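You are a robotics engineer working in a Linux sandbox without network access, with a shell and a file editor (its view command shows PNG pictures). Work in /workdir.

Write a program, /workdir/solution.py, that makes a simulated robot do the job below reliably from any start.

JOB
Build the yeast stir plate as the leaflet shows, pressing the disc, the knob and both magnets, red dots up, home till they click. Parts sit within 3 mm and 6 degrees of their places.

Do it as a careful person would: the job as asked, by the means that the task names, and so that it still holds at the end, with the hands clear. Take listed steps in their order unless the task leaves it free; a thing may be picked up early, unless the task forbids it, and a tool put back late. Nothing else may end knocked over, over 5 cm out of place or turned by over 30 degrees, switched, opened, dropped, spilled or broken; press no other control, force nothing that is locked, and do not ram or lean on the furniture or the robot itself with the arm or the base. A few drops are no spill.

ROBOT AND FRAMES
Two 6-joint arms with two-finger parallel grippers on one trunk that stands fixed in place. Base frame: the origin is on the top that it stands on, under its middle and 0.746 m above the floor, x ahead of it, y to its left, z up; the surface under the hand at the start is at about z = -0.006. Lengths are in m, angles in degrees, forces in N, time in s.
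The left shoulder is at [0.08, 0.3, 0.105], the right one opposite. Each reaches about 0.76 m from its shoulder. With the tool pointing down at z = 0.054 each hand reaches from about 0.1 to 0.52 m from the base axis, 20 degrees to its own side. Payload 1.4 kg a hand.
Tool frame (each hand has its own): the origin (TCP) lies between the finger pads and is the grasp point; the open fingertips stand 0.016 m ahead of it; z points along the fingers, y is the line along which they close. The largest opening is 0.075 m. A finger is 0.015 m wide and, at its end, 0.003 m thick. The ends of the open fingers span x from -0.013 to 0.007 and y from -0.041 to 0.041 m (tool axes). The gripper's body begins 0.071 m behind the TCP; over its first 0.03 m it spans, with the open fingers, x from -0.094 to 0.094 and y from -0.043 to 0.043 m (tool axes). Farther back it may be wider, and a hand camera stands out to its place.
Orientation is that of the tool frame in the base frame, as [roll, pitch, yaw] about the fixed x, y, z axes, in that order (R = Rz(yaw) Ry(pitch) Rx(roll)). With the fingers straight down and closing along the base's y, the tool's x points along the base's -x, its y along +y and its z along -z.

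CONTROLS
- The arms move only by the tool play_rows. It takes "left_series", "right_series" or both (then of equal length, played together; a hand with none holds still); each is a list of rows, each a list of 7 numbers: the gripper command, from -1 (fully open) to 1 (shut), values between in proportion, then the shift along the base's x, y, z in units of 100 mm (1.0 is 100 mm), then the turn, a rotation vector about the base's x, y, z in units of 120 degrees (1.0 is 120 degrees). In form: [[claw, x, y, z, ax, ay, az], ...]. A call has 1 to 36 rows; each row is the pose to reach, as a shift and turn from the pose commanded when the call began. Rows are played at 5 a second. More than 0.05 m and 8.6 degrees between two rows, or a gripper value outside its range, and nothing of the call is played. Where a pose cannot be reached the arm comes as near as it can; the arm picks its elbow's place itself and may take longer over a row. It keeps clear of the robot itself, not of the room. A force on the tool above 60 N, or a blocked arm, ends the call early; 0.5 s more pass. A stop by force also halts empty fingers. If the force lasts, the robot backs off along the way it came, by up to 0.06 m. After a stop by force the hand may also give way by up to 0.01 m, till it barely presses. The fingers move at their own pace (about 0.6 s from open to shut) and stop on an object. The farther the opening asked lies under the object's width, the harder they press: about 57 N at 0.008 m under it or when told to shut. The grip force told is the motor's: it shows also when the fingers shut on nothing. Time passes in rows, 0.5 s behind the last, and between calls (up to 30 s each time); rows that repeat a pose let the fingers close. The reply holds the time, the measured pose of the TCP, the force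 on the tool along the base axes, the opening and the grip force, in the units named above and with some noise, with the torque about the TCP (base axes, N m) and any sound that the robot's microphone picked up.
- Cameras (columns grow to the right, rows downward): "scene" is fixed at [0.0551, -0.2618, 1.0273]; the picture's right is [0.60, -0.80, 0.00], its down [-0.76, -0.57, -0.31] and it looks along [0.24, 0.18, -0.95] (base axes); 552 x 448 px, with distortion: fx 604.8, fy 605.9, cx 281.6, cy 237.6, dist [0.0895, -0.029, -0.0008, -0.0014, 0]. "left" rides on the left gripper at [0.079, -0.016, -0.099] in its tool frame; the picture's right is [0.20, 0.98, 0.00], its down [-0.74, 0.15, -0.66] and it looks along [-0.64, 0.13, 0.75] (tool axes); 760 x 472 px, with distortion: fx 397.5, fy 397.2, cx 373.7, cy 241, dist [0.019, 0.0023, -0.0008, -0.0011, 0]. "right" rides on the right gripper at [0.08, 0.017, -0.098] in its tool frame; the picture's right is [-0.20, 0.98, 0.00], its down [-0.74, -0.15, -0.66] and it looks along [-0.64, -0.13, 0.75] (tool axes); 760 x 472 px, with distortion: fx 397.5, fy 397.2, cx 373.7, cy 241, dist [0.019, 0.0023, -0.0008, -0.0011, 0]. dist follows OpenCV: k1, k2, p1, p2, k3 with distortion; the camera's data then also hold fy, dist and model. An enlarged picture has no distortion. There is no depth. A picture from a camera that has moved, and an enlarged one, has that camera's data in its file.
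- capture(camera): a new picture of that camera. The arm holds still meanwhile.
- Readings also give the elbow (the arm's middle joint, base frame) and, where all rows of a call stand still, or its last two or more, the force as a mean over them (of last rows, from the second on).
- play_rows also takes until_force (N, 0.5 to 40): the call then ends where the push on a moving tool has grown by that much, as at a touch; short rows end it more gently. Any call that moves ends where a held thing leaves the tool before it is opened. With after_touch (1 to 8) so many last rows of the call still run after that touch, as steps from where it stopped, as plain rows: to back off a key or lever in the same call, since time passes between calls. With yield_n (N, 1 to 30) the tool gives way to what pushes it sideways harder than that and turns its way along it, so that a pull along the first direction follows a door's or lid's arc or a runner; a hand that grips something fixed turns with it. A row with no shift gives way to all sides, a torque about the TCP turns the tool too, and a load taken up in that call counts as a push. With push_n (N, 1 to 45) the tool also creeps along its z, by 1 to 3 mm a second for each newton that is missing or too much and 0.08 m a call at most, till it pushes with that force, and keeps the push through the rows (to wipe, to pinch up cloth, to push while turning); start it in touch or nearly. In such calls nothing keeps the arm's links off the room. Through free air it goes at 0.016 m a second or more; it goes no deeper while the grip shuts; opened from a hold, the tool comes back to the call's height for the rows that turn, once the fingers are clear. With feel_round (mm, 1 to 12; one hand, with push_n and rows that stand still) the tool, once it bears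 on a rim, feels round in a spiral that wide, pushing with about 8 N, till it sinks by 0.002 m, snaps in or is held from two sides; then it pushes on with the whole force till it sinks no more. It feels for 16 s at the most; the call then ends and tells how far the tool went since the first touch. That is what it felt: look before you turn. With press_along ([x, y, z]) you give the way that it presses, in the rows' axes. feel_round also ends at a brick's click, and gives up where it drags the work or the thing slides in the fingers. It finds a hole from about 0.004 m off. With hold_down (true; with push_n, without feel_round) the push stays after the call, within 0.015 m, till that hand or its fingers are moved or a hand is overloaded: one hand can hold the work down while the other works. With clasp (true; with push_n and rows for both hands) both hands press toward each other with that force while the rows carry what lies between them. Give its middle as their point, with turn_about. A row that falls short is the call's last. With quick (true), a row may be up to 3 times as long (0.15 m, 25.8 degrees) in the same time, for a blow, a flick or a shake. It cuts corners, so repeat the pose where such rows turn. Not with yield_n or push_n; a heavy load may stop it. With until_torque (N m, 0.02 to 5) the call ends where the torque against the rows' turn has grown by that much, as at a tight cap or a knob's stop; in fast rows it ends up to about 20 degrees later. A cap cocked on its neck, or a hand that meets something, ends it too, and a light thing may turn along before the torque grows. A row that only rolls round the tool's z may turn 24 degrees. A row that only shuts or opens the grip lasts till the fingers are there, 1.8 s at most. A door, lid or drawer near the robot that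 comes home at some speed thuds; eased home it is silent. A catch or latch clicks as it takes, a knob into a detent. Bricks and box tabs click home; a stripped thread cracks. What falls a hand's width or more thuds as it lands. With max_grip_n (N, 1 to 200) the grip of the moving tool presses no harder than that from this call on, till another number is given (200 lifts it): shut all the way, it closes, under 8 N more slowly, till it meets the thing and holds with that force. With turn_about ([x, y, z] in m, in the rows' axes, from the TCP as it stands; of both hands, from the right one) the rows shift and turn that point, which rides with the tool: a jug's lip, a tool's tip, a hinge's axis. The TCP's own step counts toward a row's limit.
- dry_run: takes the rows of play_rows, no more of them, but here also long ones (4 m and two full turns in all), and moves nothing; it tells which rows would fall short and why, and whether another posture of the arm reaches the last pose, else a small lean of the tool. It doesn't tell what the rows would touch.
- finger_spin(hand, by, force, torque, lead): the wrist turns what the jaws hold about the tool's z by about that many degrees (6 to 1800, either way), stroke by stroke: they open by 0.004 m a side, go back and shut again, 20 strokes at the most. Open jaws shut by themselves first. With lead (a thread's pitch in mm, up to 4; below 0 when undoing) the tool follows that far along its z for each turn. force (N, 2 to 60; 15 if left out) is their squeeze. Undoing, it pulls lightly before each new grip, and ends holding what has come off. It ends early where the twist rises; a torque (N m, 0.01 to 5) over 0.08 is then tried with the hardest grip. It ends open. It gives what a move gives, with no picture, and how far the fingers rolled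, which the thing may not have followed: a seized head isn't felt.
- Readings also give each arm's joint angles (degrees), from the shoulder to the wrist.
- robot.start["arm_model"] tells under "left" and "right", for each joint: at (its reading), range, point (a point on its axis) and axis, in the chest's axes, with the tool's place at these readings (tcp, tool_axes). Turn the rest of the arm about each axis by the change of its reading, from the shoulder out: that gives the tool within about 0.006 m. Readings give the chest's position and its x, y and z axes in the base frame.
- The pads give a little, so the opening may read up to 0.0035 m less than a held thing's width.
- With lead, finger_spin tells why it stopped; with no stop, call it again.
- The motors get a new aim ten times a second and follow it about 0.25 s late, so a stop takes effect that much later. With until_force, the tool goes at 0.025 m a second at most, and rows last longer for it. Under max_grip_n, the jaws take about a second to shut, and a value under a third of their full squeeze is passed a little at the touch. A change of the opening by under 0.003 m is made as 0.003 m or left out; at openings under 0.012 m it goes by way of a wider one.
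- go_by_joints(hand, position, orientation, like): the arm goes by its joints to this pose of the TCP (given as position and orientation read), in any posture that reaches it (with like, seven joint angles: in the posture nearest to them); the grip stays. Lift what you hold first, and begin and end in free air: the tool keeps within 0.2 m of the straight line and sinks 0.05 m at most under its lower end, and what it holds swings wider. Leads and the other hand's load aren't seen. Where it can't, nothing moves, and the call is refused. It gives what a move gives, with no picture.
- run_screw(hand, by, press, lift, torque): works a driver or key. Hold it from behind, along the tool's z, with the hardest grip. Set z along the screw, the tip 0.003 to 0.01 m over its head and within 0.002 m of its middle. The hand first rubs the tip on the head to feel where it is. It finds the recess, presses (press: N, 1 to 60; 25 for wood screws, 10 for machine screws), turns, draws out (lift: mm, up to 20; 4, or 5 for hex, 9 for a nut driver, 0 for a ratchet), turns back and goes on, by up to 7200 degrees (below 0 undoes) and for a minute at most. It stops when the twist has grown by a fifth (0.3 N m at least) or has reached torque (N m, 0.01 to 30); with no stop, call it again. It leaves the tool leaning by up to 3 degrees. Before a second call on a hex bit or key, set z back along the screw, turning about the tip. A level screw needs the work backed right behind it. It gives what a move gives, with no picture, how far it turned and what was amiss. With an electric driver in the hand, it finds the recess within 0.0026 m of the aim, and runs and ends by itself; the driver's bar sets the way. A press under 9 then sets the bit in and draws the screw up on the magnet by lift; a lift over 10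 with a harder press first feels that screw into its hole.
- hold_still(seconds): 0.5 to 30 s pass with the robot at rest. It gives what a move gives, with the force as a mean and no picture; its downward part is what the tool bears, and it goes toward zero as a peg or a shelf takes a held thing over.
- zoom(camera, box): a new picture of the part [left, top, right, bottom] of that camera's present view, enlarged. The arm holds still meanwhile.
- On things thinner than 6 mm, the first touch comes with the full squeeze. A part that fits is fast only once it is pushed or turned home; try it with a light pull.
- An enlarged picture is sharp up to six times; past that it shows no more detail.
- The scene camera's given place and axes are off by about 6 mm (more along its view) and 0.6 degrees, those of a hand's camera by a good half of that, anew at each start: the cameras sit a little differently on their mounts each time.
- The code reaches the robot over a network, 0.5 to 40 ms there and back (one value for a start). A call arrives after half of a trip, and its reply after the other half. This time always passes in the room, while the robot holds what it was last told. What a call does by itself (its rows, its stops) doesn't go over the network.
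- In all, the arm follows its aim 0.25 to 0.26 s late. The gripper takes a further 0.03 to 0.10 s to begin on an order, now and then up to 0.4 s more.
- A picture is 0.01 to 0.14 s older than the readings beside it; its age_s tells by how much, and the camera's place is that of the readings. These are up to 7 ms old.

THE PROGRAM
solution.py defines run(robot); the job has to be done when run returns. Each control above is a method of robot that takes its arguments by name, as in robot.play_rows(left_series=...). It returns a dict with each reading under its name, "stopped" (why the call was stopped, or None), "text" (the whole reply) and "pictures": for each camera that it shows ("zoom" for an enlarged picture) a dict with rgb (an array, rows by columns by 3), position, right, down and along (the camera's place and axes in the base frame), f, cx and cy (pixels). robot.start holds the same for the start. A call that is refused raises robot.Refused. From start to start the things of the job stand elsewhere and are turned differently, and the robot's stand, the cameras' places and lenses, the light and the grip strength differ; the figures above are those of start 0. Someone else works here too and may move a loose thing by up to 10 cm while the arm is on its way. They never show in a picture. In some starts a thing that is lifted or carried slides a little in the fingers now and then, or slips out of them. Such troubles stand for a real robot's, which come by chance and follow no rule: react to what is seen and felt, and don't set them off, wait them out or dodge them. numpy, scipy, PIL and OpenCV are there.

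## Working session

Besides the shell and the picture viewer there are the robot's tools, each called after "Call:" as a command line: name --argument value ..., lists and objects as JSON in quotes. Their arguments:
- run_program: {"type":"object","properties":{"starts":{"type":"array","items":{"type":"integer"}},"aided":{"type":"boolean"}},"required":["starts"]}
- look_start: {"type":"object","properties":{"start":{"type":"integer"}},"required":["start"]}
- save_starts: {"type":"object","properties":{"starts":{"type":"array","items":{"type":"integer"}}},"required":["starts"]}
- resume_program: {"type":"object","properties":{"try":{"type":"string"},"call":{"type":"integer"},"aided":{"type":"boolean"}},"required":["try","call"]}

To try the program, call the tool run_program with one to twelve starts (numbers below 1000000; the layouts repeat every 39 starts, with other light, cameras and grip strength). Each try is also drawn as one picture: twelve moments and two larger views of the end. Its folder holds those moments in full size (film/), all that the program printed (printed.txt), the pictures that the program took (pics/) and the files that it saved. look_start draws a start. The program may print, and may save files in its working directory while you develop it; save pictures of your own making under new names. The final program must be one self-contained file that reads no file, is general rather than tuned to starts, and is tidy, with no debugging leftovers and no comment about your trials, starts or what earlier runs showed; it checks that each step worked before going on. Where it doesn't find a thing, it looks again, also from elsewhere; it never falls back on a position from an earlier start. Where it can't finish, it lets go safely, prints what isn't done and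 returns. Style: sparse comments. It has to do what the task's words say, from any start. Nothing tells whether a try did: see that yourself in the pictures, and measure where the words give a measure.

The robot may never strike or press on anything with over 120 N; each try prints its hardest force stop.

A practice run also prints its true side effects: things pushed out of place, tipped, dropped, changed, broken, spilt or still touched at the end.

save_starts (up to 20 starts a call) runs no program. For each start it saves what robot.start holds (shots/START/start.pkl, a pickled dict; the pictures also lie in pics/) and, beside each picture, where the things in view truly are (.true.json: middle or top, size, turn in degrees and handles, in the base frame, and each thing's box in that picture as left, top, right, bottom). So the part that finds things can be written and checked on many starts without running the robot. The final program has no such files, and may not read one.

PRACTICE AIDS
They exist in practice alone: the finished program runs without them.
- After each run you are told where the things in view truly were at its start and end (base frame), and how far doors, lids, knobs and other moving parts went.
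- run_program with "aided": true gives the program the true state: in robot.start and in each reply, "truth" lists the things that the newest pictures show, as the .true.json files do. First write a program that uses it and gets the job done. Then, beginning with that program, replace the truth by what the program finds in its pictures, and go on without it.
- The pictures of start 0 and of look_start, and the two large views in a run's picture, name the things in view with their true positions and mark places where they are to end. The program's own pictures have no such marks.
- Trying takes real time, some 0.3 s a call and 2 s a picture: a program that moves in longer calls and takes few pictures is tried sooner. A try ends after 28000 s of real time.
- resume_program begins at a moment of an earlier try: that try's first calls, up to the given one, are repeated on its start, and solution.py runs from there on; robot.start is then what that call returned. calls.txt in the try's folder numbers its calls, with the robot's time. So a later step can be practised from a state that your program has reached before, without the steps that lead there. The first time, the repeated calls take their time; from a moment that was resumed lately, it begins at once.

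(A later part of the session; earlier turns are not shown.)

```bash
cd /workdir && cat src/d_fit.py src/e_world.py src/f_room.py src/g_leaflet.py
```

```text
# ------------------------------------------------------------ edge fitting

def scaled(T, scale):
    return T @ np.diag([scale, scale, scale, 1])


def tones(view):
    """The picture on a scale that evens out dark and bright edges, and the size of its grain there."""
    if not hasattr(view, "tones"):
        view.tones = cv2.GaussianBlur(np.log(view.rgb.astype(np.float32) + 25), (0, 0), 0.6)
        slope = np.linalg.norm(view.tones[:, 2:] - view.tones[:, :-2], axis=2) / 2
        view.grain = max(float(np.median(slope)), 0.004)
    return view.tones, view.grain


def visible_edges(view, shape, T, scale, blockers=(), margin=2):
    """Edge samples in sight: places and tangents in the base frame, weights and indices."""
    eye = view.T[:3, 3]
    points, tangents, weights, seen = shape.seen_from(apply(inv(T), eye) / scale)
    points, tangents = apply(T, points * scale), tangents @ T[:3, :3].T
    seen &= view.inside(view.project(points), margin) & ((points - eye) @ view.T[:3, 2] > 0.02)
    seen[seen] = ~hidden(list(blockers), points[seen], eye)
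    return points[seen], tangents[seen], weights[seen], np.flatnonzero(seen)


def edge_frames(view, points, tangents):
    uv = view.project(points)
    along = unit(view.project(points + 0.1 * MM * tangents) - uv)
    return uv, along, along[:, ::-1] * [-1, 1]


def edges_across(view, uv, along, across, reach, keep=5):
    """Offsets (px) and strengths (0 to 1) of the clearest edges on a short line across each sample."""
    image, grain = tones(view)
    t = np.arange(-reach - 2, reach + 3)
    grid = uv[:, None, None] + t[:, None] * across[:, None, None] \
        + np.arange(-3, 3.1, 1.5)[:, None, None] * along[:, None, None]
    strip = cv2.remap(image, grid.reshape(len(uv), -1, 2).astype(np.float32), None, cv2.INTER_LINEAR,
                      borderMode=cv2.BORDER_REPLICATE).reshape(len(uv), 5, len(t), 3)
    profile = strip.mean(1)
    slope = np.linalg.norm(profile[:, 2:] - profile[:, :-2], axis=2) / 2
    slant = np.linalg.norm(strip[:, 3:].mean(1) - strip[:, :2].mean(1), axis=2)[:, 2:-2] / 4.5
    before, here, after = slope[:, :-2], slope[:, 1:-1], slope[:, 2:]
    peak = (here > before) & (here >= after) & (slant < 0.5 * here)
    offsets = t[2:-2] + 0.5 * (after - before) / np.maximum(2 * here - before - after, 1e-9) * peak
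    excess = np.maximum(here / grain - 0.8, 0) * peak
    strength = excess / (excess + 1.5) * np.sqrt(np.minimum(3 * here / (here.max(1, keepdims=True) + 1e-9), 1))
    best = np.argsort(-strength, axis=1)[:, :keep]
    return np.take_along_axis(offsets, best, 1), np.take_along_axis(strength, best, 1)


def nudged(T, scale, step):
    return pose(T[:3, 3] + step[:3], rot(step[3:6]) @ T[:3, :3]), scale * (1 + step[6])


def leeway(shift, turn, size=1e-5, axes=np.eye(3)):
    """Stiffness of a guess that may be off by so many mm and degrees along the axes, and by a share in size."""
    K = np.zeros((7, 7))
    K[:3, :3] = axes @ np.diag((np.ones(3) * shift * MM) ** -2.0) @ axes.T
    K[3:6, 3:6] = axes @ np.diag((np.ones(3) * turn * DEG) ** -2.0) @ axes.T
    K[6, 6] = size ** -2.0
    return K


class Fit:
    """Pose and size of a shape, the share and the number of its edges found, and how sure each unknown is."""

    def __init__(self, T, scale, score=0.0, count=0.0, information=None):
        self.T, self.scale, self.score, self.count = T, scale, score, count
        self.information = np.zeros((7, 7)) if information is None else information


def edge_equations(view, shape, T, scale, blockers, reach):
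    points, tangents, weights, _ = visible_edges(view, shape, T, scale, blockers)
    if len(points) < 4:
        return None
    per_mm = view.focal[0] * MM / np.median(np.linalg.norm(points - view.T[:3, 3], axis=1))
    reach_px = int(np.clip(reach * per_mm, 3, 40))
    uv, along, across = edge_frames(view, points, tangents)
    offsets, strengths = edges_across(view, uv, along, across, reach_px)
    pull = np.stack([((view.project(points + 1e-5 * e) - uv) * across).sum(1) / 1e-5 for e in np.eye(3)], 1)
    arm = points - T[:3, 3]
    J = np.column_stack([pull, np.cross(arm, pull), (arm * pull).sum(1)])
    noise = np.full(len(uv), np.hypot(0.55, 0.16 * per_mm))
    return J, offsets, strengths, weights, noise, np.full(len(uv), reach_px)


def fit_shape(views, shape, T, scale, stiffness, blockers=(), reaches=(3, 1.5, 1), anchor=None):
    """Moves a shape till its edges lie on those of the pictures; the anchor pose holds it with that stiffness."""
    anchor, scale0, result = T if anchor is None else anchor, scale, Fit(T, scale)
    for reach in reaches:
        equations = [e for e in (edge_equations(v, shape, T, scale, blockers, reach) for v in views) if e]
        if not equations:
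            return Fit(T, scale)
        J, offsets, strengths, weights, noise, reach_px = map(np.concatenate, zip(*equations))
        drift = np.concatenate([*gap(anchor, T), [scale / scale0 - 1]])
        step = np.zeros(7)
        for shrink in np.geomspace(0.5, 0.15, 8):
            sigma = np.maximum(shrink * reach_px, noise)
            misfit = offsets - (J @ step)[:, None]
            belief = strengths * np.exp(-0.5 * (misfit / sigma[:, None]) ** 2)
            total = belief.sum(1)
            aim = (belief * offsets).sum(1) / (total + 1e-9)
            trust = weights * total / (total + 0.25) / (2 * sigma) ** 2
            information = J.T @ (J * trust[:, None])
            step = np.linalg.solve(information + stiffness, J.T @ (trust * aim) - stiffness @ drift)
        misfit = (offsets - (J @ step)[:, None]) / (1.5 * noise[:, None])
        found = (np.minimum(2 * strengths, 1) * np.exp(-0.5 * misfit ** 2)).max(1) @ weights
        T, scale = nudged(T, scale, step)
        result = Fit(T, scale, found / weights.sum(), found, information)
    return result


def edge_maps(view, shrink):
    """For eight directions, how clearly an edge runs so near each pixel of the shrunk picture."""
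    shrink = max(round(2 * shrink) / 2, 1)
    cache = view.__dict__.setdefault("maps", {})
    if shrink not in cache:
        image = cv2.resize(tones(view)[0], None, fx=1 / shrink, fy=1 / shrink, interpolation=cv2.INTER_AREA)
        gx, gy = cv2.Scharr(image, -1, 1, 0) / 32, cv2.Scharr(image, -1, 0, 1) / 32
        xx, yy, xy = (gx * gx).sum(2), (gy * gy).sum(2), (gx * gy).sum(2)
        slope, heading = np.sqrt(xx + yy), np.arctan2(2 * xy, xx - yy) / 2
        excess = np.maximum(slope / max(np.median(slope), 0.006) - 1.2, 0)
        clear = excess / (excess + 2.5) * (slope / (cv2.dilate(slope, np.ones((3, 3))) + 1e-9))
        maps = np.stack([cv2.GaussianBlur(cv2.dilate(clear * np.cos(heading - k * np.pi / 8) ** 12, np.ones((3, 3))),
                                          (0, 0), 0.8) for k in range(8)])
        maps -= 0.5 * maps.mean(0)
        maps[:, [0, -1]] = maps[:, :, [0, -1]] = 0.1
        cache[shrink] = maps
    return cache[shrink], shrink


def search_shape(view, shape, poses, scale, shifts, grid, blockers=(), best=4):
    """The best of the poses, each tried at all the shifts; grid is their spacing in m."""
    found = []
    for T in poses:
        points, tangents, weights, _ = visible_edges(view, shape, T, scale, blockers, margin=-30)
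        if len(points) < 12:
            continue
        pick = np.linspace(0, len(points) - 1, min(len(points), 170)).astype(int)
        points, tangents, weights = points[pick], tangents[pick], weights[pick]
        maps, shrink = edge_maps(view, 0.5 * grid * view.focal[0] / norm(T[:3, 3] - view.T[:3, 3]))
        across = edge_frames(view, points, tangents)[2]
        heading = np.round(np.arctan2(across[:, 1], across[:, 0]) * 8 / np.pi).astype(int) % 8
        local = apply(inv(view.T), points) + (shifts @ view.T[:3, :3])[:, None]
        uv = np.clip((view.pixels(local.astype(np.float32)) + 0.5) / shrink, 0, np.array(maps.shape[:0:-1]) - 1)
        scores = maps[heading, uv[..., 1].astype(int), uv[..., 0].astype(int)] @ weights / weights.sum()
        for _ in range(best):
            k = scores.argmax()
            found.append((scores[k], shifted(T, shifts[k])))
            scores[np.linalg.norm(shifts - shifts[k], axis=1) < 1.6 * grid] = -1
    found.sort(key=lambda entry: -entry[0])
    return [T for _, T in found[:best]]


def level_shifts(radius, grid, heights=(0.0,)):
    g = np.arange(-np.ceil(radius / grid), np.ceil(radius / grid) + 1) * grid
    shifts = np.stack(np.meshgrid(g, g, heights), -1).reshape(-1, 3)
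    return shifts[np.linalg.norm(shifts[:, :2], axis=1) <= radius + grid / 2]


# ------------------------------------------------- calibration of the room

def cross_matrix(v):
    return np.array([[0, -v[2], v[1]], [v[2], 0, -v[0]], [-v[1], v[0], 0]])


class World:
    """Least squares over all sightings: size of the kit, table height, errors of cameras and joints, places."""

    SCENE = slice(2, 8)
    JOINTS = {"left": slice(8, 14), "right": slice(26, 32)}
    SAG = {"left": slice(14, 20), "right": slice(32, 38)}
    MOUNT = {"left": slice(20, 26), "right": slice(38, 44)}
    PLAY = np.radians([0.12, 0.1, 0.1, 0.2, 0.2, 0.2])

    def __init__(self, start):
        arm = [*np.radians([1.5, 1.5, 1.5, 3, 3, 3]), *np.radians([0.1, 2, 2, 5, 5, 0.1]),
               *[3 * MM] * 3, *[0.35 * DEG] * 3]
        self.doubt = np.array([0.06, 7 * MM, *[8 * MM] * 3, *[0.6 * DEG] * 3, *arm, *arm])
        self.usual = np.zeros(len(self.doubt))
        self.usual[:2] = 1, -0.005
        self.x = self.usual.copy()
        self.spread = np.diag(self.doubt ** 2)
        self.sightings = []
        self.given_mount = {h: inv(read_pose(start, h)) @ View(start["pictures"][h]).T for h in HANDS}

    @property
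    def scale(self):
        return self.x[0]

    @property
    def table(self):
        return self.x[1]

    def mount(self, hand):
        given, error = self.given_mount[hand], self.x[self.MOUNT[hand]]
        return pose(given[:3, 3] + error[:3], rot(error[3:]) @ given[:3, :3])

    @staticmethod
    def levers(hand, q):
        _, points, axes = chain(hand, q)
        return (np.cross(EZ, points[5] + 0.05 * axes[5] - points) * axes).sum(1)

    def joint_error(self, hand, q):
        return self.x[self.JOINTS[hand]] + self.x[self.SAG[hand]] * self.levers(hand, q)

    def true_joints(self, hand, read):
        q = solve_joints(hand, read, stretch=True)
        return q + self.joint_error(hand, q)

    def camera(self, source, given):
        if source == "scene":
            error = self.x[self.SCENE]
            return pose(given[:3, 3] + error[:3], rot(error[3:]) @ given[:3, :3])
        q = self.true_joints(source, given @ inv(self.given_mount[source]))
        return chain(source, q)[0] @ self.mount(source)

    def view(self, source, picture):
        view = View(picture)
        view.source, view.given = source, view.T
        view.T = self.camera(source, view.given)
        return view

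    def new_spot(self, x, y, yaw, shift=50, turn=30):
        """A new place on the table, known so far within so many mm and degrees."""
        self.x, self.usual = np.append(self.x, [x, y, yaw]), np.append(self.usual, [x, y, yaw])
        self.doubt = np.append(self.doubt, [shift * MM, shift * MM, turn * DEG])
        self.spread = np.pad(self.spread, (0, 3))
        self.spread[-3:, -3:] = np.diag(self.doubt[-3:] ** 2)
        return slice(len(self.x) - 3, len(self.x))

    def resting(self, x, y, yaw, rest):
        """Pose of a thing on the table; rest tells how it lies there, at its nominal size."""
        return flat_pose(x, y, self.table, yaw) @ pose(rest[:3, 3] * self.scale, rest[:3, :3])

    def note(self, view, fit, spot=None, rest=None, depth_doubt=0.004):
        """Adds a sighting of a thing on its spot or, with no spot, of the camera's own fingers."""
        spread = np.linalg.inv((fit.information + leeway(100, 60))[:6, :6])
        ray = fit.T[:3, 3] - view.T[:3, 3]
        spread += np.diag([(0.3 * MM) ** 2] * 3 + [(0.2 * DEG) ** 2] * 3)
        spread[:3, :3] += np.outer(ray, ray) * depth_doubt ** 2
        seen = inv(view.T) @ fit.T
        seen[:3, 3] /= fit.scale
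        self.sightings.append((view.source, view.given, seen, spread, spot, rest))

    def equations(self, source, given, seen, spread, spot, rest):
        J = np.zeros((6, len(self.x)))
        camera = self.camera(source, given)
        T = camera @ pose(seen[:3, 3] * (self.scale if spot else 1), seen[:3, :3])
        ray = T[:3, 3] - camera[:3, 3]
        swing = np.block([[np.eye(3), -cross_matrix(ray)], [np.zeros((3, 3)), np.eye(3)]])
        if source == "scene":
            J[:, self.SCENE] = swing
        else:
            q = self.true_joints(source, given @ inv(self.given_mount[source]))
            tool, points, axes = chain(source, q)
            J[:, self.MOUNT[source]] = swing @ np.kron(np.eye(2), tool[:3, :3])
            if not spot:
                return J, np.concatenate(gap(tool, T)), spread
            joints = np.vstack([np.cross(axes, T[:3, 3] - points).T, axes.T])
            J[:, self.JOINTS[source]] = joints
            J[:, self.SAG[source]] = joints * self.levers(source, q)
            spread = spread + (joints * self.PLAY ** 2) @ joints.T
        model = self.resting(*self.x[spot], rest)
        offset = model[:3, 3] - [*self.x[spot][:2], self.table]
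        J[:3, 0], J[2, 1] = ray - offset, -1
        J[:, spot] = -np.column_stack([[*EX, 0, 0, 0], [*EY, 0, 0, 0], [*np.cross(EZ, offset), *EZ]])
        return J, np.concatenate(gap(model, T)), spread

    def expected_spread(self, view, spot, rest):
        """Covariance of the pose at which this view should show a thing."""
        seen = inv(view.T) @ self.resting(*self.x[spot], rest)
        seen[:3, 3] /= self.scale
        floor = np.diag([(0.5 * MM) ** 2] * 3 + [(0.2 * DEG) ** 2] * 3)
        J, _, play = self.equations(view.source, view.given, seen, floor, spot, rest)
        return J @ self.spread @ J.T + play

    def solve(self, rounds=3):
        """Returns how badly the sightings disagree, as a sum of squares that levels off for outliers."""
        for k in range(rounds):
            H, g = np.diag(self.doubt ** -2.0), (self.usual - self.x) / self.doubt ** 2
            strain = g @ (self.usual - self.x)
            for sighting in self.sightings:
                J, misfit, spread = self.equations(*sighting)
                weight = np.linalg.inv(spread)
                squares = misfit @ weight @ misfit
                strain += 25 * np.log1p(squares / 25)
                if k or sighting is not self.sightings[-1]:
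                    weight /= 1 + squares / 25
                H += J.T @ weight @ J
                g -= J.T @ weight @ misfit
            self.spread = np.linalg.inv(H)
            self.x = self.x + self.spread @ g
        return strain


# --------------------------------------------------------------- clearance

ROOMY = 30 * MM
FINGER_SECTIONS = np.array([(16.4, -6, 2.5), (10, -13, 4), (-2, -25, 7), (-17, -42, 16), (-24, -50, 20), (-40, -88, 27)])


def box_corners(x0, x1, y0, y1, z0, z1):
    return np.array([(x, y, z) for x in (x0, x1) for y in (y0, y1) for z in (z0, z1)], float)


def post_corners(x, y, radius, top):
    a = np.arange(10) * np.pi / 5
    return np.array([(x + radius * np.cos(b), y + radius * np.sin(b), z) for b in a for z in (-0.02, top)])


def finger_balls():
    """Balls (x, y, z, radius) over one finger's skin, with y from its inner face."""
    balls = []
    for z in (16.4, 13.5, 10.5, 7.5, 4.5, 1.5, -2, -5.5, -9, -13, -17, -21, -25, -30, -35, -40):
        back, thick = (np.interp(-z, -FINGER_SECTIONS[:, 0], FINGER_SECTIONS[:, k]) for k in (1, 2))
        radius = (16.4 - z) / 20
        for x in np.linspace(back, 7, 5):
            balls.append((x, thick * (0.5 if x == back else 1), z, radius))
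        balls += [(back, 0, z, radius), (7, 0, z, radius)]
    return np.array(balls) * MM


FINGER_BALLS = finger_balls()
PALM_BALLS = np.array([(x, y, -58, 22) for x in (-74, -42, -10) for y in (-30, 0, 30)]
                      + [(-44, 0, z, 36) for z in (-95, -130)]) * MM


def hand_balls(hand, opening):
    """Balls that cover the gripper and its camera, in the tool's frame."""
    finger = FINGER_BALLS + [0, opening / 2, 0, 0]
    side = 18 if hand == "right" else -18
    camera = [(87, side, -107, 19)] + [(x, side / 2, -116, 13) for x in (5, 25, 45, 65)]
    return np.vstack([finger, finger * [1, -1, 1, 1], PALM_BALLS, np.array(camera) * MM])


def link_balls(hand, q):
    """Balls that cover the upper arm (the first six), the forearm and the wrist, in the base frame."""
    _, (_, shoulder, elbow, knuckle, wrist, _), axes = chain(hand, q)
    crook = elbow + 0.06 * rot(-axes[2] * (np.pi / 2 - FOREARM_BEND)) @ unit(knuckle - elbow)
    balls = [(*(shoulder + t * (elbow - shoulder)), 0.042) for t in np.linspace(0, 1, 6)]
    balls += [(*(crook + t * (knuckle - crook)), 0.045) for t in np.linspace(0, 1, 6)]
    return np.array(balls + [(*wrist, 0.04), (*(wrist - 0.05 * axes[4]), 0.04)])


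def moved_balls(T, balls):
    return np.column_stack([apply(T, balls[:, :3]), balls[:, 3]])


def hand_hulls(T, opening):
    """Corners of convex pieces round the fingers and the palm, to tell what they hide."""
    hulls = [box_corners(-90, 9, -50, 50, -90, -42) * MM]
    for a in (-1, 1):
        for sections in (FINGER_SECTIONS[:3], FINGER_SECTIONS[2:5], FINGER_SECTIONS[4:]):
            hulls.append([(x * MM, a * (opening / 2 + y * MM), z * MM) for z, back, thick in sections
                          for x, y in ((back, 0), (7, 0), (7, thick), (back / 2, thick))])
        hulls.append(box_corners(-0.088, 0.008, a * opening / 2, a * (opening / 2 + 0.03), -0.075, -0.04))
    return [apply(T, corners) for corners in hulls]


def arm_hulls(hand, q, opening):
    """Corners of convex pieces round a whole arm."""
    T = chain(hand, q)[0]
    links, gripper = link_balls(hand, q), moved_balls(T, hand_balls(hand, opening))
    spikes = np.vstack([np.eye(3), -np.eye(3), unit(box_corners(-1, 1, -1, 1, -1, 1))]) * 1.15
    groups = [links[[0, 5]], links[[5, 6]], links[[6, 11]], links[11:], gripper[-7:-5], gripper[-5:]]
    return [(g[:, None, :3] + g[:, None, 3:] * spikes).reshape(-1, 3) for g in groups] \
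        + [np.vstack([gripper[:-16, :3], apply(T, box_corners(-0.092, 0.008, -0.065, 0.065, -0.08, -0.04))])]


class Obstacle:
    """Convex solids to keep a margin from."""

    def __init__(self, corners, margin, solids=None):
        self.solids = solids or [hull_planes(corners)]
        self.planes = np.concatenate(self.solids)
        self.first = np.cumsum([0] + [len(s) for s in self.solids[:-1]])
        self.corners, self.margin = corners, margin
        self.middle, self.half = (corners.max(0) + corners.min(0)) / 2, np.ptp(corners, axis=0) / 2

    def clearance(self, balls, least=ROOMY):
        near = balls[(np.abs(balls[:, :3] - self.middle) - self.half).max(1) - balls[:, 3] < least + self.margin]
        if not len(near):
            return least
        heights = np.maximum.reduceat(near[:, :3] @ self.planes[:, :3].T + self.planes[:, 3], self.first, axis=1)
        return min(float((heights.min(1) - near[:, 3]).min()) - self.margin, least)


def clearance(obstacles, balls, least=ROOMY):
    for obstacle in obstacles:
        least = obstacle.clearance(balls, least)
    return least


def stand_obstacles():
    """The arms' feet and the foot of the camera's pole."""
    obstacles = [Obstacle(post_corners(0, 0, 0.055, 0.1), 5 * MM), Obstacle(post_corners(0, 0, 0.05, 0.6), 10 * MM)]
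    for x, y, _ in ARM_BASE.values():
        obstacles.append(Obstacle(box_corners(x - 0.04, x + 0.04, y - 0.102, y + 0.102, -0.02, 0.012), 3 * MM))
        obstacles.append(Obstacle(post_corners(x, y, 0.05, 0.15), 15 * MM))
    return obstacles


# ------------------------------------------------------------- the leaflet

LEAFLET_PRINT = np.array([[int(c) for c in row] for row in """
    87778777888789999999 88888798988999899998 89898899989989898888 98449987999635785256 96359865697535765356
    98589666696666865567 79997799988999699999 96568997899788899999 75445886788646789999 65445875887656689989
    87778888887766888888 89997778888887668888 89985668888887668888 89963488888887458888 88887688877777557777
    """.split()], float)
LEAFLET_RUN, LEAFLET_RISE, LEAFLET_DEPTH = 0.39, 0.61, 0.458


def open_mask(view, hulls):
    """Pixels that none of the hulls, each given by its corners, covers."""
    mask = np.ones(view.rgb.shape[:2], np.uint8)
    for corners in hulls:
        ahead = corners[(corners - view.T[:3, 3]) @ view.T[:3, 2] > 0.01]
        if len(ahead) > 2:
            cv2.fillConvexPoly(mask, cv2.convexHull(view.project(ahead).astype(np.int32)), 0)
    return mask


def leaflet_corners(x, y, yaw, width):
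    profile = ((0, -0.05), (0, 0.02), (LEAFLET_RUN, LEAFLET_RISE + 0.02), (LEAFLET_DEPTH, LEAFLET_RISE),
               (LEAFLET_DEPTH, -0.05))
    return apply(flat_pose(x, y, 0, yaw), width * np.array([(a, *p) for a in (-0.5, 0.5) for p in profile]))


def find_leaflet(view, mask, table):
    """Middle of the lower edge (x, y), yaw and width of the leaflet, and how well its print matches."""
    shades = np.pad(LEAFLET_PRINT, ((0, 1), (1, 1)), constant_values=3)
    rows, columns = np.indices(shades.shape).reshape(2, -1)
    used = (rows > 8) | (columns % 21 > 0)
    up, shades = 1 - (rows[used] + 0.5) / 15, shades.ravel()[used]
    face = np.column_stack([(columns[used] - 10.5) / 20, up * LEAFLET_RUN, up * LEAFLET_RISE])
    paper = view.rgb.min(2).astype(np.float32)
    per_m = view.focal[0] / norm(view.T[:3, 3] - [0.58, 0, 0.1])

    def match(image, places, yaw, width):
        local = apply(inv(view.T) @ flat_pose(0, 0, table, yaw), face * width) + (places @ view.T[:2, :3])[:, None]
        sampled = cv2.remap(image, view.pixels(local.astype(np.float32)).astype(np.float32), None, cv2.INTER_LINEAR)
        seen, weight = sampled[..., 0], sampled[..., 1]
        count = weight.sum(1, keepdims=True) + 1e-6
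        a, b = (v - (v * weight).sum(1, keepdims=True) / count for v in (seen, shades))
        spread = np.sqrt(((a * a + 30) * weight).sum(1) * (b * b * weight).sum(1)) + 1e-6
        return (a * b * weight).sum(1) / spread * np.minimum(count[:, 0] / 150, 1) ** 0.5

    coarse, fine = (np.dstack([cv2.GaussianBlur(paper, (0, 0), blur * per_m), mask]) for blur in (9 * MM, 5 * MM))
    places = level_shifts(0.5, 0.018)[:, :2] * [1, 1.1] + [0.45, 0]
    places = places[(places[:, 0] > 0.2) & (places[:, 0] < 0.8)]
    guesses = []
    for yaw in np.radians(np.arange(-210, 31, 6)):
        scores = match(coarse, places, yaw, 0.415)
        guesses.append((scores.max(), *places[scores.argmax()], yaw, 0.415))

    def misfit(v):
        return -match(fine, v[None, :2], v[2], v[3])[0] + 10 * (v[3] - 0.415) ** 2

    steps = np.vstack([np.zeros(4), np.diag([0.01, 0.01, 0.05, 0.015])])
    best = min((optimize.minimize(misfit, guess[1:], method="Nelder-Mead", options=dict(
        initial_simplex=guess[1:] + steps, xatol=1e-3, fatol=1e-3)) for guess in sorted(guesses)[-6:]),
        key=lambda result: result.fun)
    return best.x, -best.fun
```

```bash
cd /workdir && cat src/h_arm.py src/i_spot.py
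```

```text
# -------------------------------------------------------------------- arms

OPEN = 0.075


class Setback(Exception):
    """A step did not go as planned."""


class Replan(Setback):
    """Things stand otherwise than the plan took them to."""


class Arm:
    """One arm. Poses are true ones, as the cameras measure them, unless they are called aims."""

    def __init__(self, bench, hand):
        self.bench, self.world, self.hand = bench, bench.world, hand
        self.aim, self.opening, self.load, self.grip = self.read, OPEN, None, None

    @property
    def read(self):
        return read_pose(self.bench.reply, self.hand)

    @property
    def joints(self):
        return self.world.true_joints(self.hand, self.read)

    @property
    def T(self):
        return chain(self.hand, self.joints)[0]

    @property
    def force(self):
        return np.array(self.bench.reply[self.hand + "_force"])

    @property
    def width(self):
        return self.bench.reply[self.hand + "_grip_width"]

    @property
    def strain(self):
        return norm(gap(self.aim, self.read)[0])

    def grips(self, width):
        return max(width - 5 * MM, 0.2 * MM) < self.width < width + 3 * MM

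    def check_load(self):
        if not self.grips(self.grip.width):
            raise Setback(f"the {self.load.kind} has slipped")

    def motor_angles(self, q):
        return q - self.world.joint_error(self.hand, q - self.world.joint_error(self.hand, q))

    def limited(self, q):
        motors = self.motor_angles(q)
        return q + np.clip(motors, JOINT_LOW + DEG, JOINT_HIGH - DEG) - motors

    def aim_for(self, T):
        return chain(self.hand, self.motor_angles(solve_joints(self.hand, T, stretch=True)))[0]

    def play(self, aims, **options):
        """Plays one row for each aim; returns why it stopped early, if it did."""
        claw = float(np.clip(1 - 2 * self.opening / OPEN, -1, 1))
        for first in range(0, len(aims), 36):
            batch = aims[first:first + 36]
            rows = [[claw, *(shift * 10).tolist(), *(turn / (120 * DEG)).tolist()]
                    for shift, turn in (gap(self.aim, aim) for aim in batch)]
            reply = self.bench.take(self.bench.robot.play_rows(**{self.hand + "_series": rows}, **options))
            self.aim = batch[-1]
            if reply["stopped"] or "commanded pose is now" in reply["text"]:
                self.aim = self.read
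                return reply["stopped"]
        return None

    def slide(self, aim, step=15 * MM, rest=1, **options):
        shift, turn = gap(self.aim, aim)
        count = int(max(norm(shift) / step, norm(turn) / (6 * DEG))) + 1
        return self.play([blend(self.aim, aim, (k + 1) / count) for k in range(count)] + [aim] * rest, **options)

    def rise(self, height, step=15 * MM):
        q = self.limited(solve_joints(self.hand, shifted(self.T, height * EZ), stretch=True))
        self.slide(chain(self.hand, self.motor_angles(q))[0], step)

    def nudge(self, shift, turn=np.zeros(3)):
        if self.slide(pose(self.aim[:3, 3] + shift, rot(turn) @ self.aim[:3, :3]), 2 * MM, rest=0):
            raise Setback("the arm was stopped")

    def settle(self, T, within=0.5 * MM):
        """Goes to a pose close by and nudges the aim till the tool rests there in spite of friction."""
        shift, turn = gap(self.T, T)
        if norm(shift) > 5 * MM or norm(turn) > 2 * DEG:
            self.slide(self.aim_for(shifted(T, MM * EZ)), 8 * MM)
        for _ in range(14):
            shift, turn = gap(self.T, T)
            if norm(shift * [1, 1, 0.5]) < within and norm(turn) < 0.7 * DEG or self.strain > 12 * MM:
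                break
            self.nudge(0.5 * shift, 0.5 * turn)
        if norm(shift) > 4 * MM:
            raise Setback("the hand does not get to its place")

    def relax(self):
        self.slide(self.read, 8 * MM)

    def set_opening(self, opening, **options):
        rows = 2 + int(abs(opening - self.width) / 0.025)
        self.opening = min(opening, OPEN)
        self.play([self.aim] * rows, **options)

    def room(self, q, opening, obstacles, load=None):
        """Least clearance of the arm, and of the balls of its load, from the obstacles and from itself."""
        T = chain(self.hand, q)[0]
        gripper, links = moved_balls(T, hand_balls(self.hand, opening)), link_balls(self.hand, q)
        apart = np.linalg.norm(gripper[-16:, None, :3] - links[:10, :3], axis=2) - gripper[-16:, 3:] - links[:10, 3]
        balls = np.vstack([gripper, links[3:]] + ([] if load is None else [moved_balls(T, load)]))
        return clearance(obstacles, balls, min(float(apart.min()) - 5 * MM, ROOMY))

    def sweep(self, waypoints):
        """Joint angles at short, even steps along the waypoints."""
        steps = [waypoints[0]]
        for a, b in zip(waypoints, waypoints[1:]):
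            poses = [chain(self.hand, a + t * (b - a))[0] for t in np.linspace(0, 1, 5)]
            longest = max(max(norm(s) / 0.016, norm(t) / (3.8 * DEG)) for s, t in map(gap, poses, poses[1:]))
            steps += list(np.linspace(a, b, int(4 * longest) + 2)[1:])
        return steps

    def route(self, T, opening):
        """The lowest way to a pose that clears everything: up, across and down."""
        obstacles = self.bench.obstacles(self, rough=True)
        load = self.load.balls() if self.load else None
        columns = []
        for end in (self.T, T):
            column = [self.limited(solve_joints(self.hand, shifted(end, 0.02 * k * EZ), stretch=True)) for k in range(9)]
            columns.append([(q, self.room(q, opening, obstacles, load)) for q in column])
        wanted = min(8 * MM, *(max(room for _, room in column) - MM for column in columns))
        levels = [[k for k, (_, room) in enumerate(column) if room > wanted] for column in columns]
        best = (-1, None)
        for tuck in (0, 0.35, 0.8):
            for i, j in sorted(itertools.product(*levels), key=lambda pair: sum(pair) + 0.1 * max(pair))[:40:1 + 4 * (tuck > 0)]:
                a, b = columns[0][i][0], columns[1][j][0]
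                drawn_in = [q + tuck * (TUCKED - q) * [0, 1, 1, 1, 1, 0] for q in (a, b)] if tuck else []
                least = ROOMY
                across = self.sweep([a, *drawn_in, b])
                for q in across[2::4] + across[::4] + across[1::2]:
                    least = min(least, self.room(q, opening, obstacles, load))
                    if least < best[0]:
                        break
                if least > best[0]:
                    best = least, [q for q, _ in columns[0][:i + 1]] + drawn_in + [q for q, _ in columns[1][j::-1]]
                if least > wanted:
                    return self.sweep(best[1])
        if best[0] < min(wanted, 0) - 5 * MM:
            raise Setback("no free way for the arm")
        return self.sweep(best[1])

    def travel(self, T, opening=None):
        opening = self.opening if opening is None else min(opening, OPEN)
        steps = self.route(T, max(opening, self.width))
        self.opening = opening
        steps = steps[:2] + steps[2:-2:2] + steps[-2:] + steps[-1:]
        aims = [chain(self.hand, self.motor_angles(q))[0] for q in steps]
        if self.play([blend(self.aim, aims[1], 0.5)] + aims[1:]):
            raise Setback("the arm was stopped on its way")
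        if self.strain > 12 * MM:
            self.aim = self.read

    def park(self):
        """Folds the arm over its foot, turned as far aside as there is room."""
        obstacles = self.bench.obstacles(self, rough=True)
        outward = 1 if self.hand == "left" else -1
        folded = [np.array([outward * angle, *TUCKED[1:]]) for angle in np.radians(np.arange(40, -41, -10))]
        q = max(folded, key=lambda q: self.room(q, OPEN, obstacles))
        if np.abs(q - self.joints).max() > 8 * DEG:
            self.travel(chain(self.hand, q)[0])


TUCKED = np.radians([0, -9, 21, 78, 0, 0])


# ----------------------------------------------------- spotting the things

def stitched(tiles):
    """Joins enlarged pictures of one camera into one."""
    f = float(np.mean([tile["f"] for tile in tiles]))
    spans = np.array([(np.array([(0, 0), tile["rgb"].shape[1::-1]]) - (tile["cx"], tile["cy"])) * f / tile["f"]
                      for tile in tiles])
    origin = spans[:, 0].min(0)
    size = tuple(int(v) for v in spans[:, 1].max(0) - origin)
    total = np.zeros((size[1], size[0], 4), np.float32)
    for tile, span in zip(tiles, spans):
        k = f / tile["f"]
        weight = np.minimum.outer(*(np.minimum(np.arange(n) + 1, n - np.arange(n)) for n in tile["rgb"].shape[:2]))
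        layer = (np.dstack([tile["rgb"], np.ones_like(weight)]) * weight[..., None]).astype(np.float32)
        total += cv2.warpAffine(layer, np.column_stack([k * np.eye(2), span[0] - origin + (k - 1) / 2]), size)
    rgb = total[..., :3] / np.maximum(total[..., 3:], 1e-3)
    return {**tiles[0], "rgb": rgb.round(), "f": f, "cx": -origin[0], "cy": -origin[1]}


def log_colours(rgb):
    """Red and blue against green, and lightness."""
    tone = np.log(rgb.astype(np.float32) + 8)
    return np.stack([tone[..., 0] - tone[..., 1], tone[..., 2] - tone[..., 1], tone.mean(-1)], -1)


def ramp(x, zero, one):
    return np.clip((x - zero) / (one - zero), 0, 1).astype(np.float32)


def sample(image, uv):
    return cv2.remap(image, uv.astype(np.float32), None, cv2.INTER_LINEAR)


def table_grid(step, z):
    x, y = np.meshgrid(np.arange(0.02, 0.9, step), np.arange(-0.7, 0.7, step), indexing="ij")
    return np.stack([x, y, np.full_like(x, z)], -1)


class Palette:
    """What paper and the table's wood look like in one camera."""

    def __init__(self):
        self.paper, self.wood, self.paper_seen = np.array([0.06, -0.11]), None, 2000

    def learn(self, view, mask, leaflet, table):
        colours = log_colours(view.rgb)
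        printed = 1 - open_mask(view, [leaflet])
        paper = colours[cv2.erode(mask & printed, np.ones((25, 25))) > 0]
        if len(paper) > self.paper_seen:
            self.paper_seen = len(paper)
            self.paper = np.median(paper[paper[:, 2] >= np.median(paper[:, 2]), :2], axis=0)
        points = table_grid(0.01, table)[5:50, 25:-25]
        uv = view.project(points)
        bare = (sample(mask & (1 - printed), uv) > 0) & ((points - view.T[:3, 3]) @ view.T[:3, 2] > 0.05)
        if bare.sum() > 150:
            wood = sample(colours, uv)[bare]
            warmth = wood[:, 0] - wood[:, 1]
            self.wood = np.median(wood[warmth >= np.percentile(warmth, 35)], axis=0)

    def cues(self, view):
        """How much each pixel looks like each of the kit's colours, from 0 to 1."""
        colours = log_colours(cv2.GaussianBlur(view.rgb, (0, 0), 1))
        wood = np.array([*(self.paper + [0.22, -0.35]), np.median(colours[..., 2])]) if self.wood is None else self.wood
        tint, wood_tint = colours[..., :2] - self.paper.astype(np.float32), wood[:2] - self.paper
        red, blue, light = tint[..., 0], tint[..., 1], colours[..., 2] - wood[2]
        green = ramp(red, -0.03, -0.15) * ramp(blue, -0.1, -0.22)
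        grey = ramp(tint @ wood_tint / max(wood_tint @ wood_tint, 0.03), 0.72, 0.42) * (1 - green)
        return {"green": green, "grey": grey, "slate": grey * ramp(light, 0.5, 0.3), "white": grey * ramp(light, -0.1, 0.2),
                "black": ramp(light, -0.25, -0.55) * (1 - green), "red": ramp(red + 0.4 * blue, 0.4, 0.6),
                "orange": ramp(red - wood_tint[0], 0.08, 0.18) * ramp(red - blue, 0.55, 0.75),
                "redness": red + 0.4 * blue}


def blobs(view, cue, mask, z, core, ring, fill=1.0, most=3):
    """Places at the height z where a colour fills a disc and keeps out of a ring round it; radii in mm."""
    step = np.clip(core / 5, 2, 8)
    points = table_grid(step * MM, z)
    uv, rays = view.project(points), points - view.T[:3, 3]
    valid = sample(mask, uv) * (rays @ view.T[:3, 2] > 0.05) * (unit(rays)[..., 2] < -0.2).astype(np.float32)
    shown = sample(cv2.blur(cue, (3, 3)), uv) * valid
    reach = int(ring[1] / step) + 1
    radius = step * np.hypot(*np.mgrid[-reach:reach + 1, -reach:reach + 1])
    disc, band = (kernel / kernel.sum() for kernel in (radius <= core, (radius >= ring[0]) & (radius <= ring[1])))
    inside = cv2.filter2D(shown, -1, disc) / np.maximum(cv2.filter2D(valid, -1, disc), 0.7) / fill
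    around = cv2.filter2D(1.5 * shown / fill + 0.5 * (1 - valid), -1, band)
    score = cv2.GaussianBlur(inside - around, (0, 0), 0.4 * core / step)
    found = []
    while len(found) < most and score.max() > 0.15:
        peak = np.unravel_index(score.argmax(), score.shape)
        found.append((float(score[peak]), points[peak]))
        score[np.linalg.norm(points - points[peak], axis=2) < ring[0] * MM] = 0
    return found


def sight(view, shape, guess, scale, spread, blockers, radius=None, turns=None):
    """Searches round a guessed pose with that covariance and fits the shape there."""
    ray = guess[:3, 3] - view.T[:3, 3]
    across = unit(np.cross(ray, view.T[:3, 1]))
    axes = np.column_stack([across, np.cross(unit(ray), across), unit(ray)])
    doubts = np.sqrt(np.diag(axes.T @ spread[:3, :3] @ axes))
    size = np.ptp(shape.corners, axis=0).max()
    radius = radius or float(np.clip(3 * doubts[:2].max(), 5 * MM, 60 * MM))
    grid = max(radius / 9, 1.5 * MM, size / 40 if turns is not None else 0)
    depth_step = 2.5 * norm(ray) * grid / size
    depths = min(int(2 * min(doubts[2], np.sqrt(spread[2, 2]) / max(-axes[2, 2], 0.3)) / depth_step + 0.5), 3)
    shifts = level_shifts(radius, grid, np.arange(-depths, depths + 1) * depth_step) @ axes.T
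    if turns is None:
        turn_step = 3 * grid / size
        count = min(int(2.5 * np.sqrt(spread[5, 5]) / turn_step + 0.5), 5)
        turns = np.arange(-count, count + 1) * turn_step
    poses = [pose(guess[:3, 3], rot(EZ * turn) @ guess[:3, :3]) for turn in turns]
    stiffness = leeway(1000, 180)
    stiffness[:6, :6] += np.linalg.inv(spread) / 2
    best = Fit(guess, scale)
    for k, start in enumerate([guess] + search_shape(view, shape, poses, scale, shifts, grid, blockers)):
        reaches = (1.5 * grid / MM, grid / MM, 1.5, 1) if grid > 2 * MM else (2.5, 1.5, 1)
        fit = fit_shape([view], shape, start, scale, stiffness, blockers, reaches, guess)
        if fit.score > best.score + 0.015 * (k > 0) and fit.count > 0.7 * best.count:
            best = fit
    return best


def painted_share(view, cue, shape, fit, blockers):
    """How much of the shape's paint, where it is in sight, has that colour."""
    points = shape.paint[~hidden(shape.solids, shape.paint, apply(inv(fit.T), view.T[:3, 3]) / fit.scale)]
    points = apply(fit.T, points * fit.scale)
    uv = view.project(points)
    uv = uv[view.inside(uv) & ~hidden(list(blockers), points, view.T[:3, 3])]
    return float(sample(cue, uv[None]).mean()) if len(uv) > 2 else 0.0


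def magnet_looks(view, T, scale, uv):
    """For each pixel, whether a magnet there mirrors the room (not the table) and whether it shows its dot."""
    back = inv(T)
    eye, up = apply(back, view.T[:3, 3]) / scale, back[:3, 2]
    rays = unit(view.local_rays(uv) @ (back @ view.T)[:3, :3].T)
    a, b = (rays[..., :2] ** 2).sum(-1) + 1e-12, rays[..., :2] @ eye[:2]
    root = b * b - a * (eye[:2] @ eye[:2] - MAGNET_RADIUS ** 2)
    hit = eye + rays * ((-b - np.sqrt(np.maximum(root, 0))) / a)[..., None]
    normal = unit(hit * [1, 1, 0])
    mirrored = (rays - 2 * (rays * normal).sum(-1, keepdims=True) * normal) @ up
    grey = (root > 0) * (np.abs(hit[..., 2] - MAGNET_HEIGHT / 2) < 7.2 * MM) * ramp(mirrored, -0.15, 0.15)
    end = MAGNET_HEIGHT * (eye[2] > 0)
    on_end = np.linalg.norm(eye[:2] + rays[..., :2] * ((end - eye[2]) / (rays[..., 2:] + 1e-12)), axis=-1)
    if eye[2] < 0 and up[2] < -0.7:
        grey = np.maximum(grey, on_end < MAGNET_RADIUS)
    return np.stack([grey, (on_end < DOT_RADIUS) & (eye[2] > MAGNET_HEIGHT)], -1).astype(np.float32)


def match_magnet(view, cues, mask, poses, scale, radius, weights=(1, 2)):
    """Matches each pose near its place; returns scores, and the rays to where the magnet's middle is seen."""
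    middles = [apply(T, EZ * scale * MAGNET_HEIGHT / 2) for T in poses]
    cell = max(radius / 50, 0.25 * MM)
    pitch = view.focal[0] * cell / ((middles[0] - view.T[:3, 3]) @ view.T[:3, 2])
    inner, outer = int(13 * MM / cell), int((13 * MM + radius) / cell)
    centre = view.project(middles[0])
    patch, area = (pitch * np.mgrid[-n:n + 1, -n:n + 1][::-1].transpose(1, 2, 0) for n in (inner, outer))
    valid = sample(mask, centre + area).astype(np.float32)
    redness = sample(cues["redness"], centre + area) * valid
    peak = max(float(cv2.blur(redness, (5, 5)).max()), 0.55)
    level = (peak + min(float(np.percentile(redness, 85)), peak - 0.2)) / 2
    seen = np.dstack([sample(cues["grey"], centre + area), ramp(redness, level - 0.06, level + 0.06)])
    weight = valid[..., None] * np.float32(weights)
    window = np.dstack([np.linalg.norm(patch, axis=2) <= pitch * inner] * 2).astype(np.float32)
    present = cv2.matchTemplate(seen * weight, window, cv2.TM_CCORR)
    results = []
    for T, middle in zip(poses, middles):
        looks = cv2.GaussianBlur(magnet_looks(view, T, scale, view.project(middle) + patch), (0, 0), 0.8)
        shared, expected = (cv2.matchTemplate(image, looks, cv2.TM_CCORR) for image in (seen * weight, weight))
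        score = cv2.GaussianBlur(2 * shared / (expected + present + 6 * (MM / cell) ** 2), (0, 0), 0.7)
        _, top, _, (u, v) = cv2.minMaxLoc(score)
        near = np.maximum(score - 0.97 * top, 0) * (np.hypot(*(np.indices(score.shape) - np.array([v, u])[:, None, None])) < 6)
        v, u = ndimage.center_of_mass(near) if near.sum() > 0 else (v, u)
        uv = centre + pitch * (np.array([u, v]) - outer + inner)
        results.append((top, unit(view.T[:3, :3] @ view.local_rays(uv))))
    return results
```

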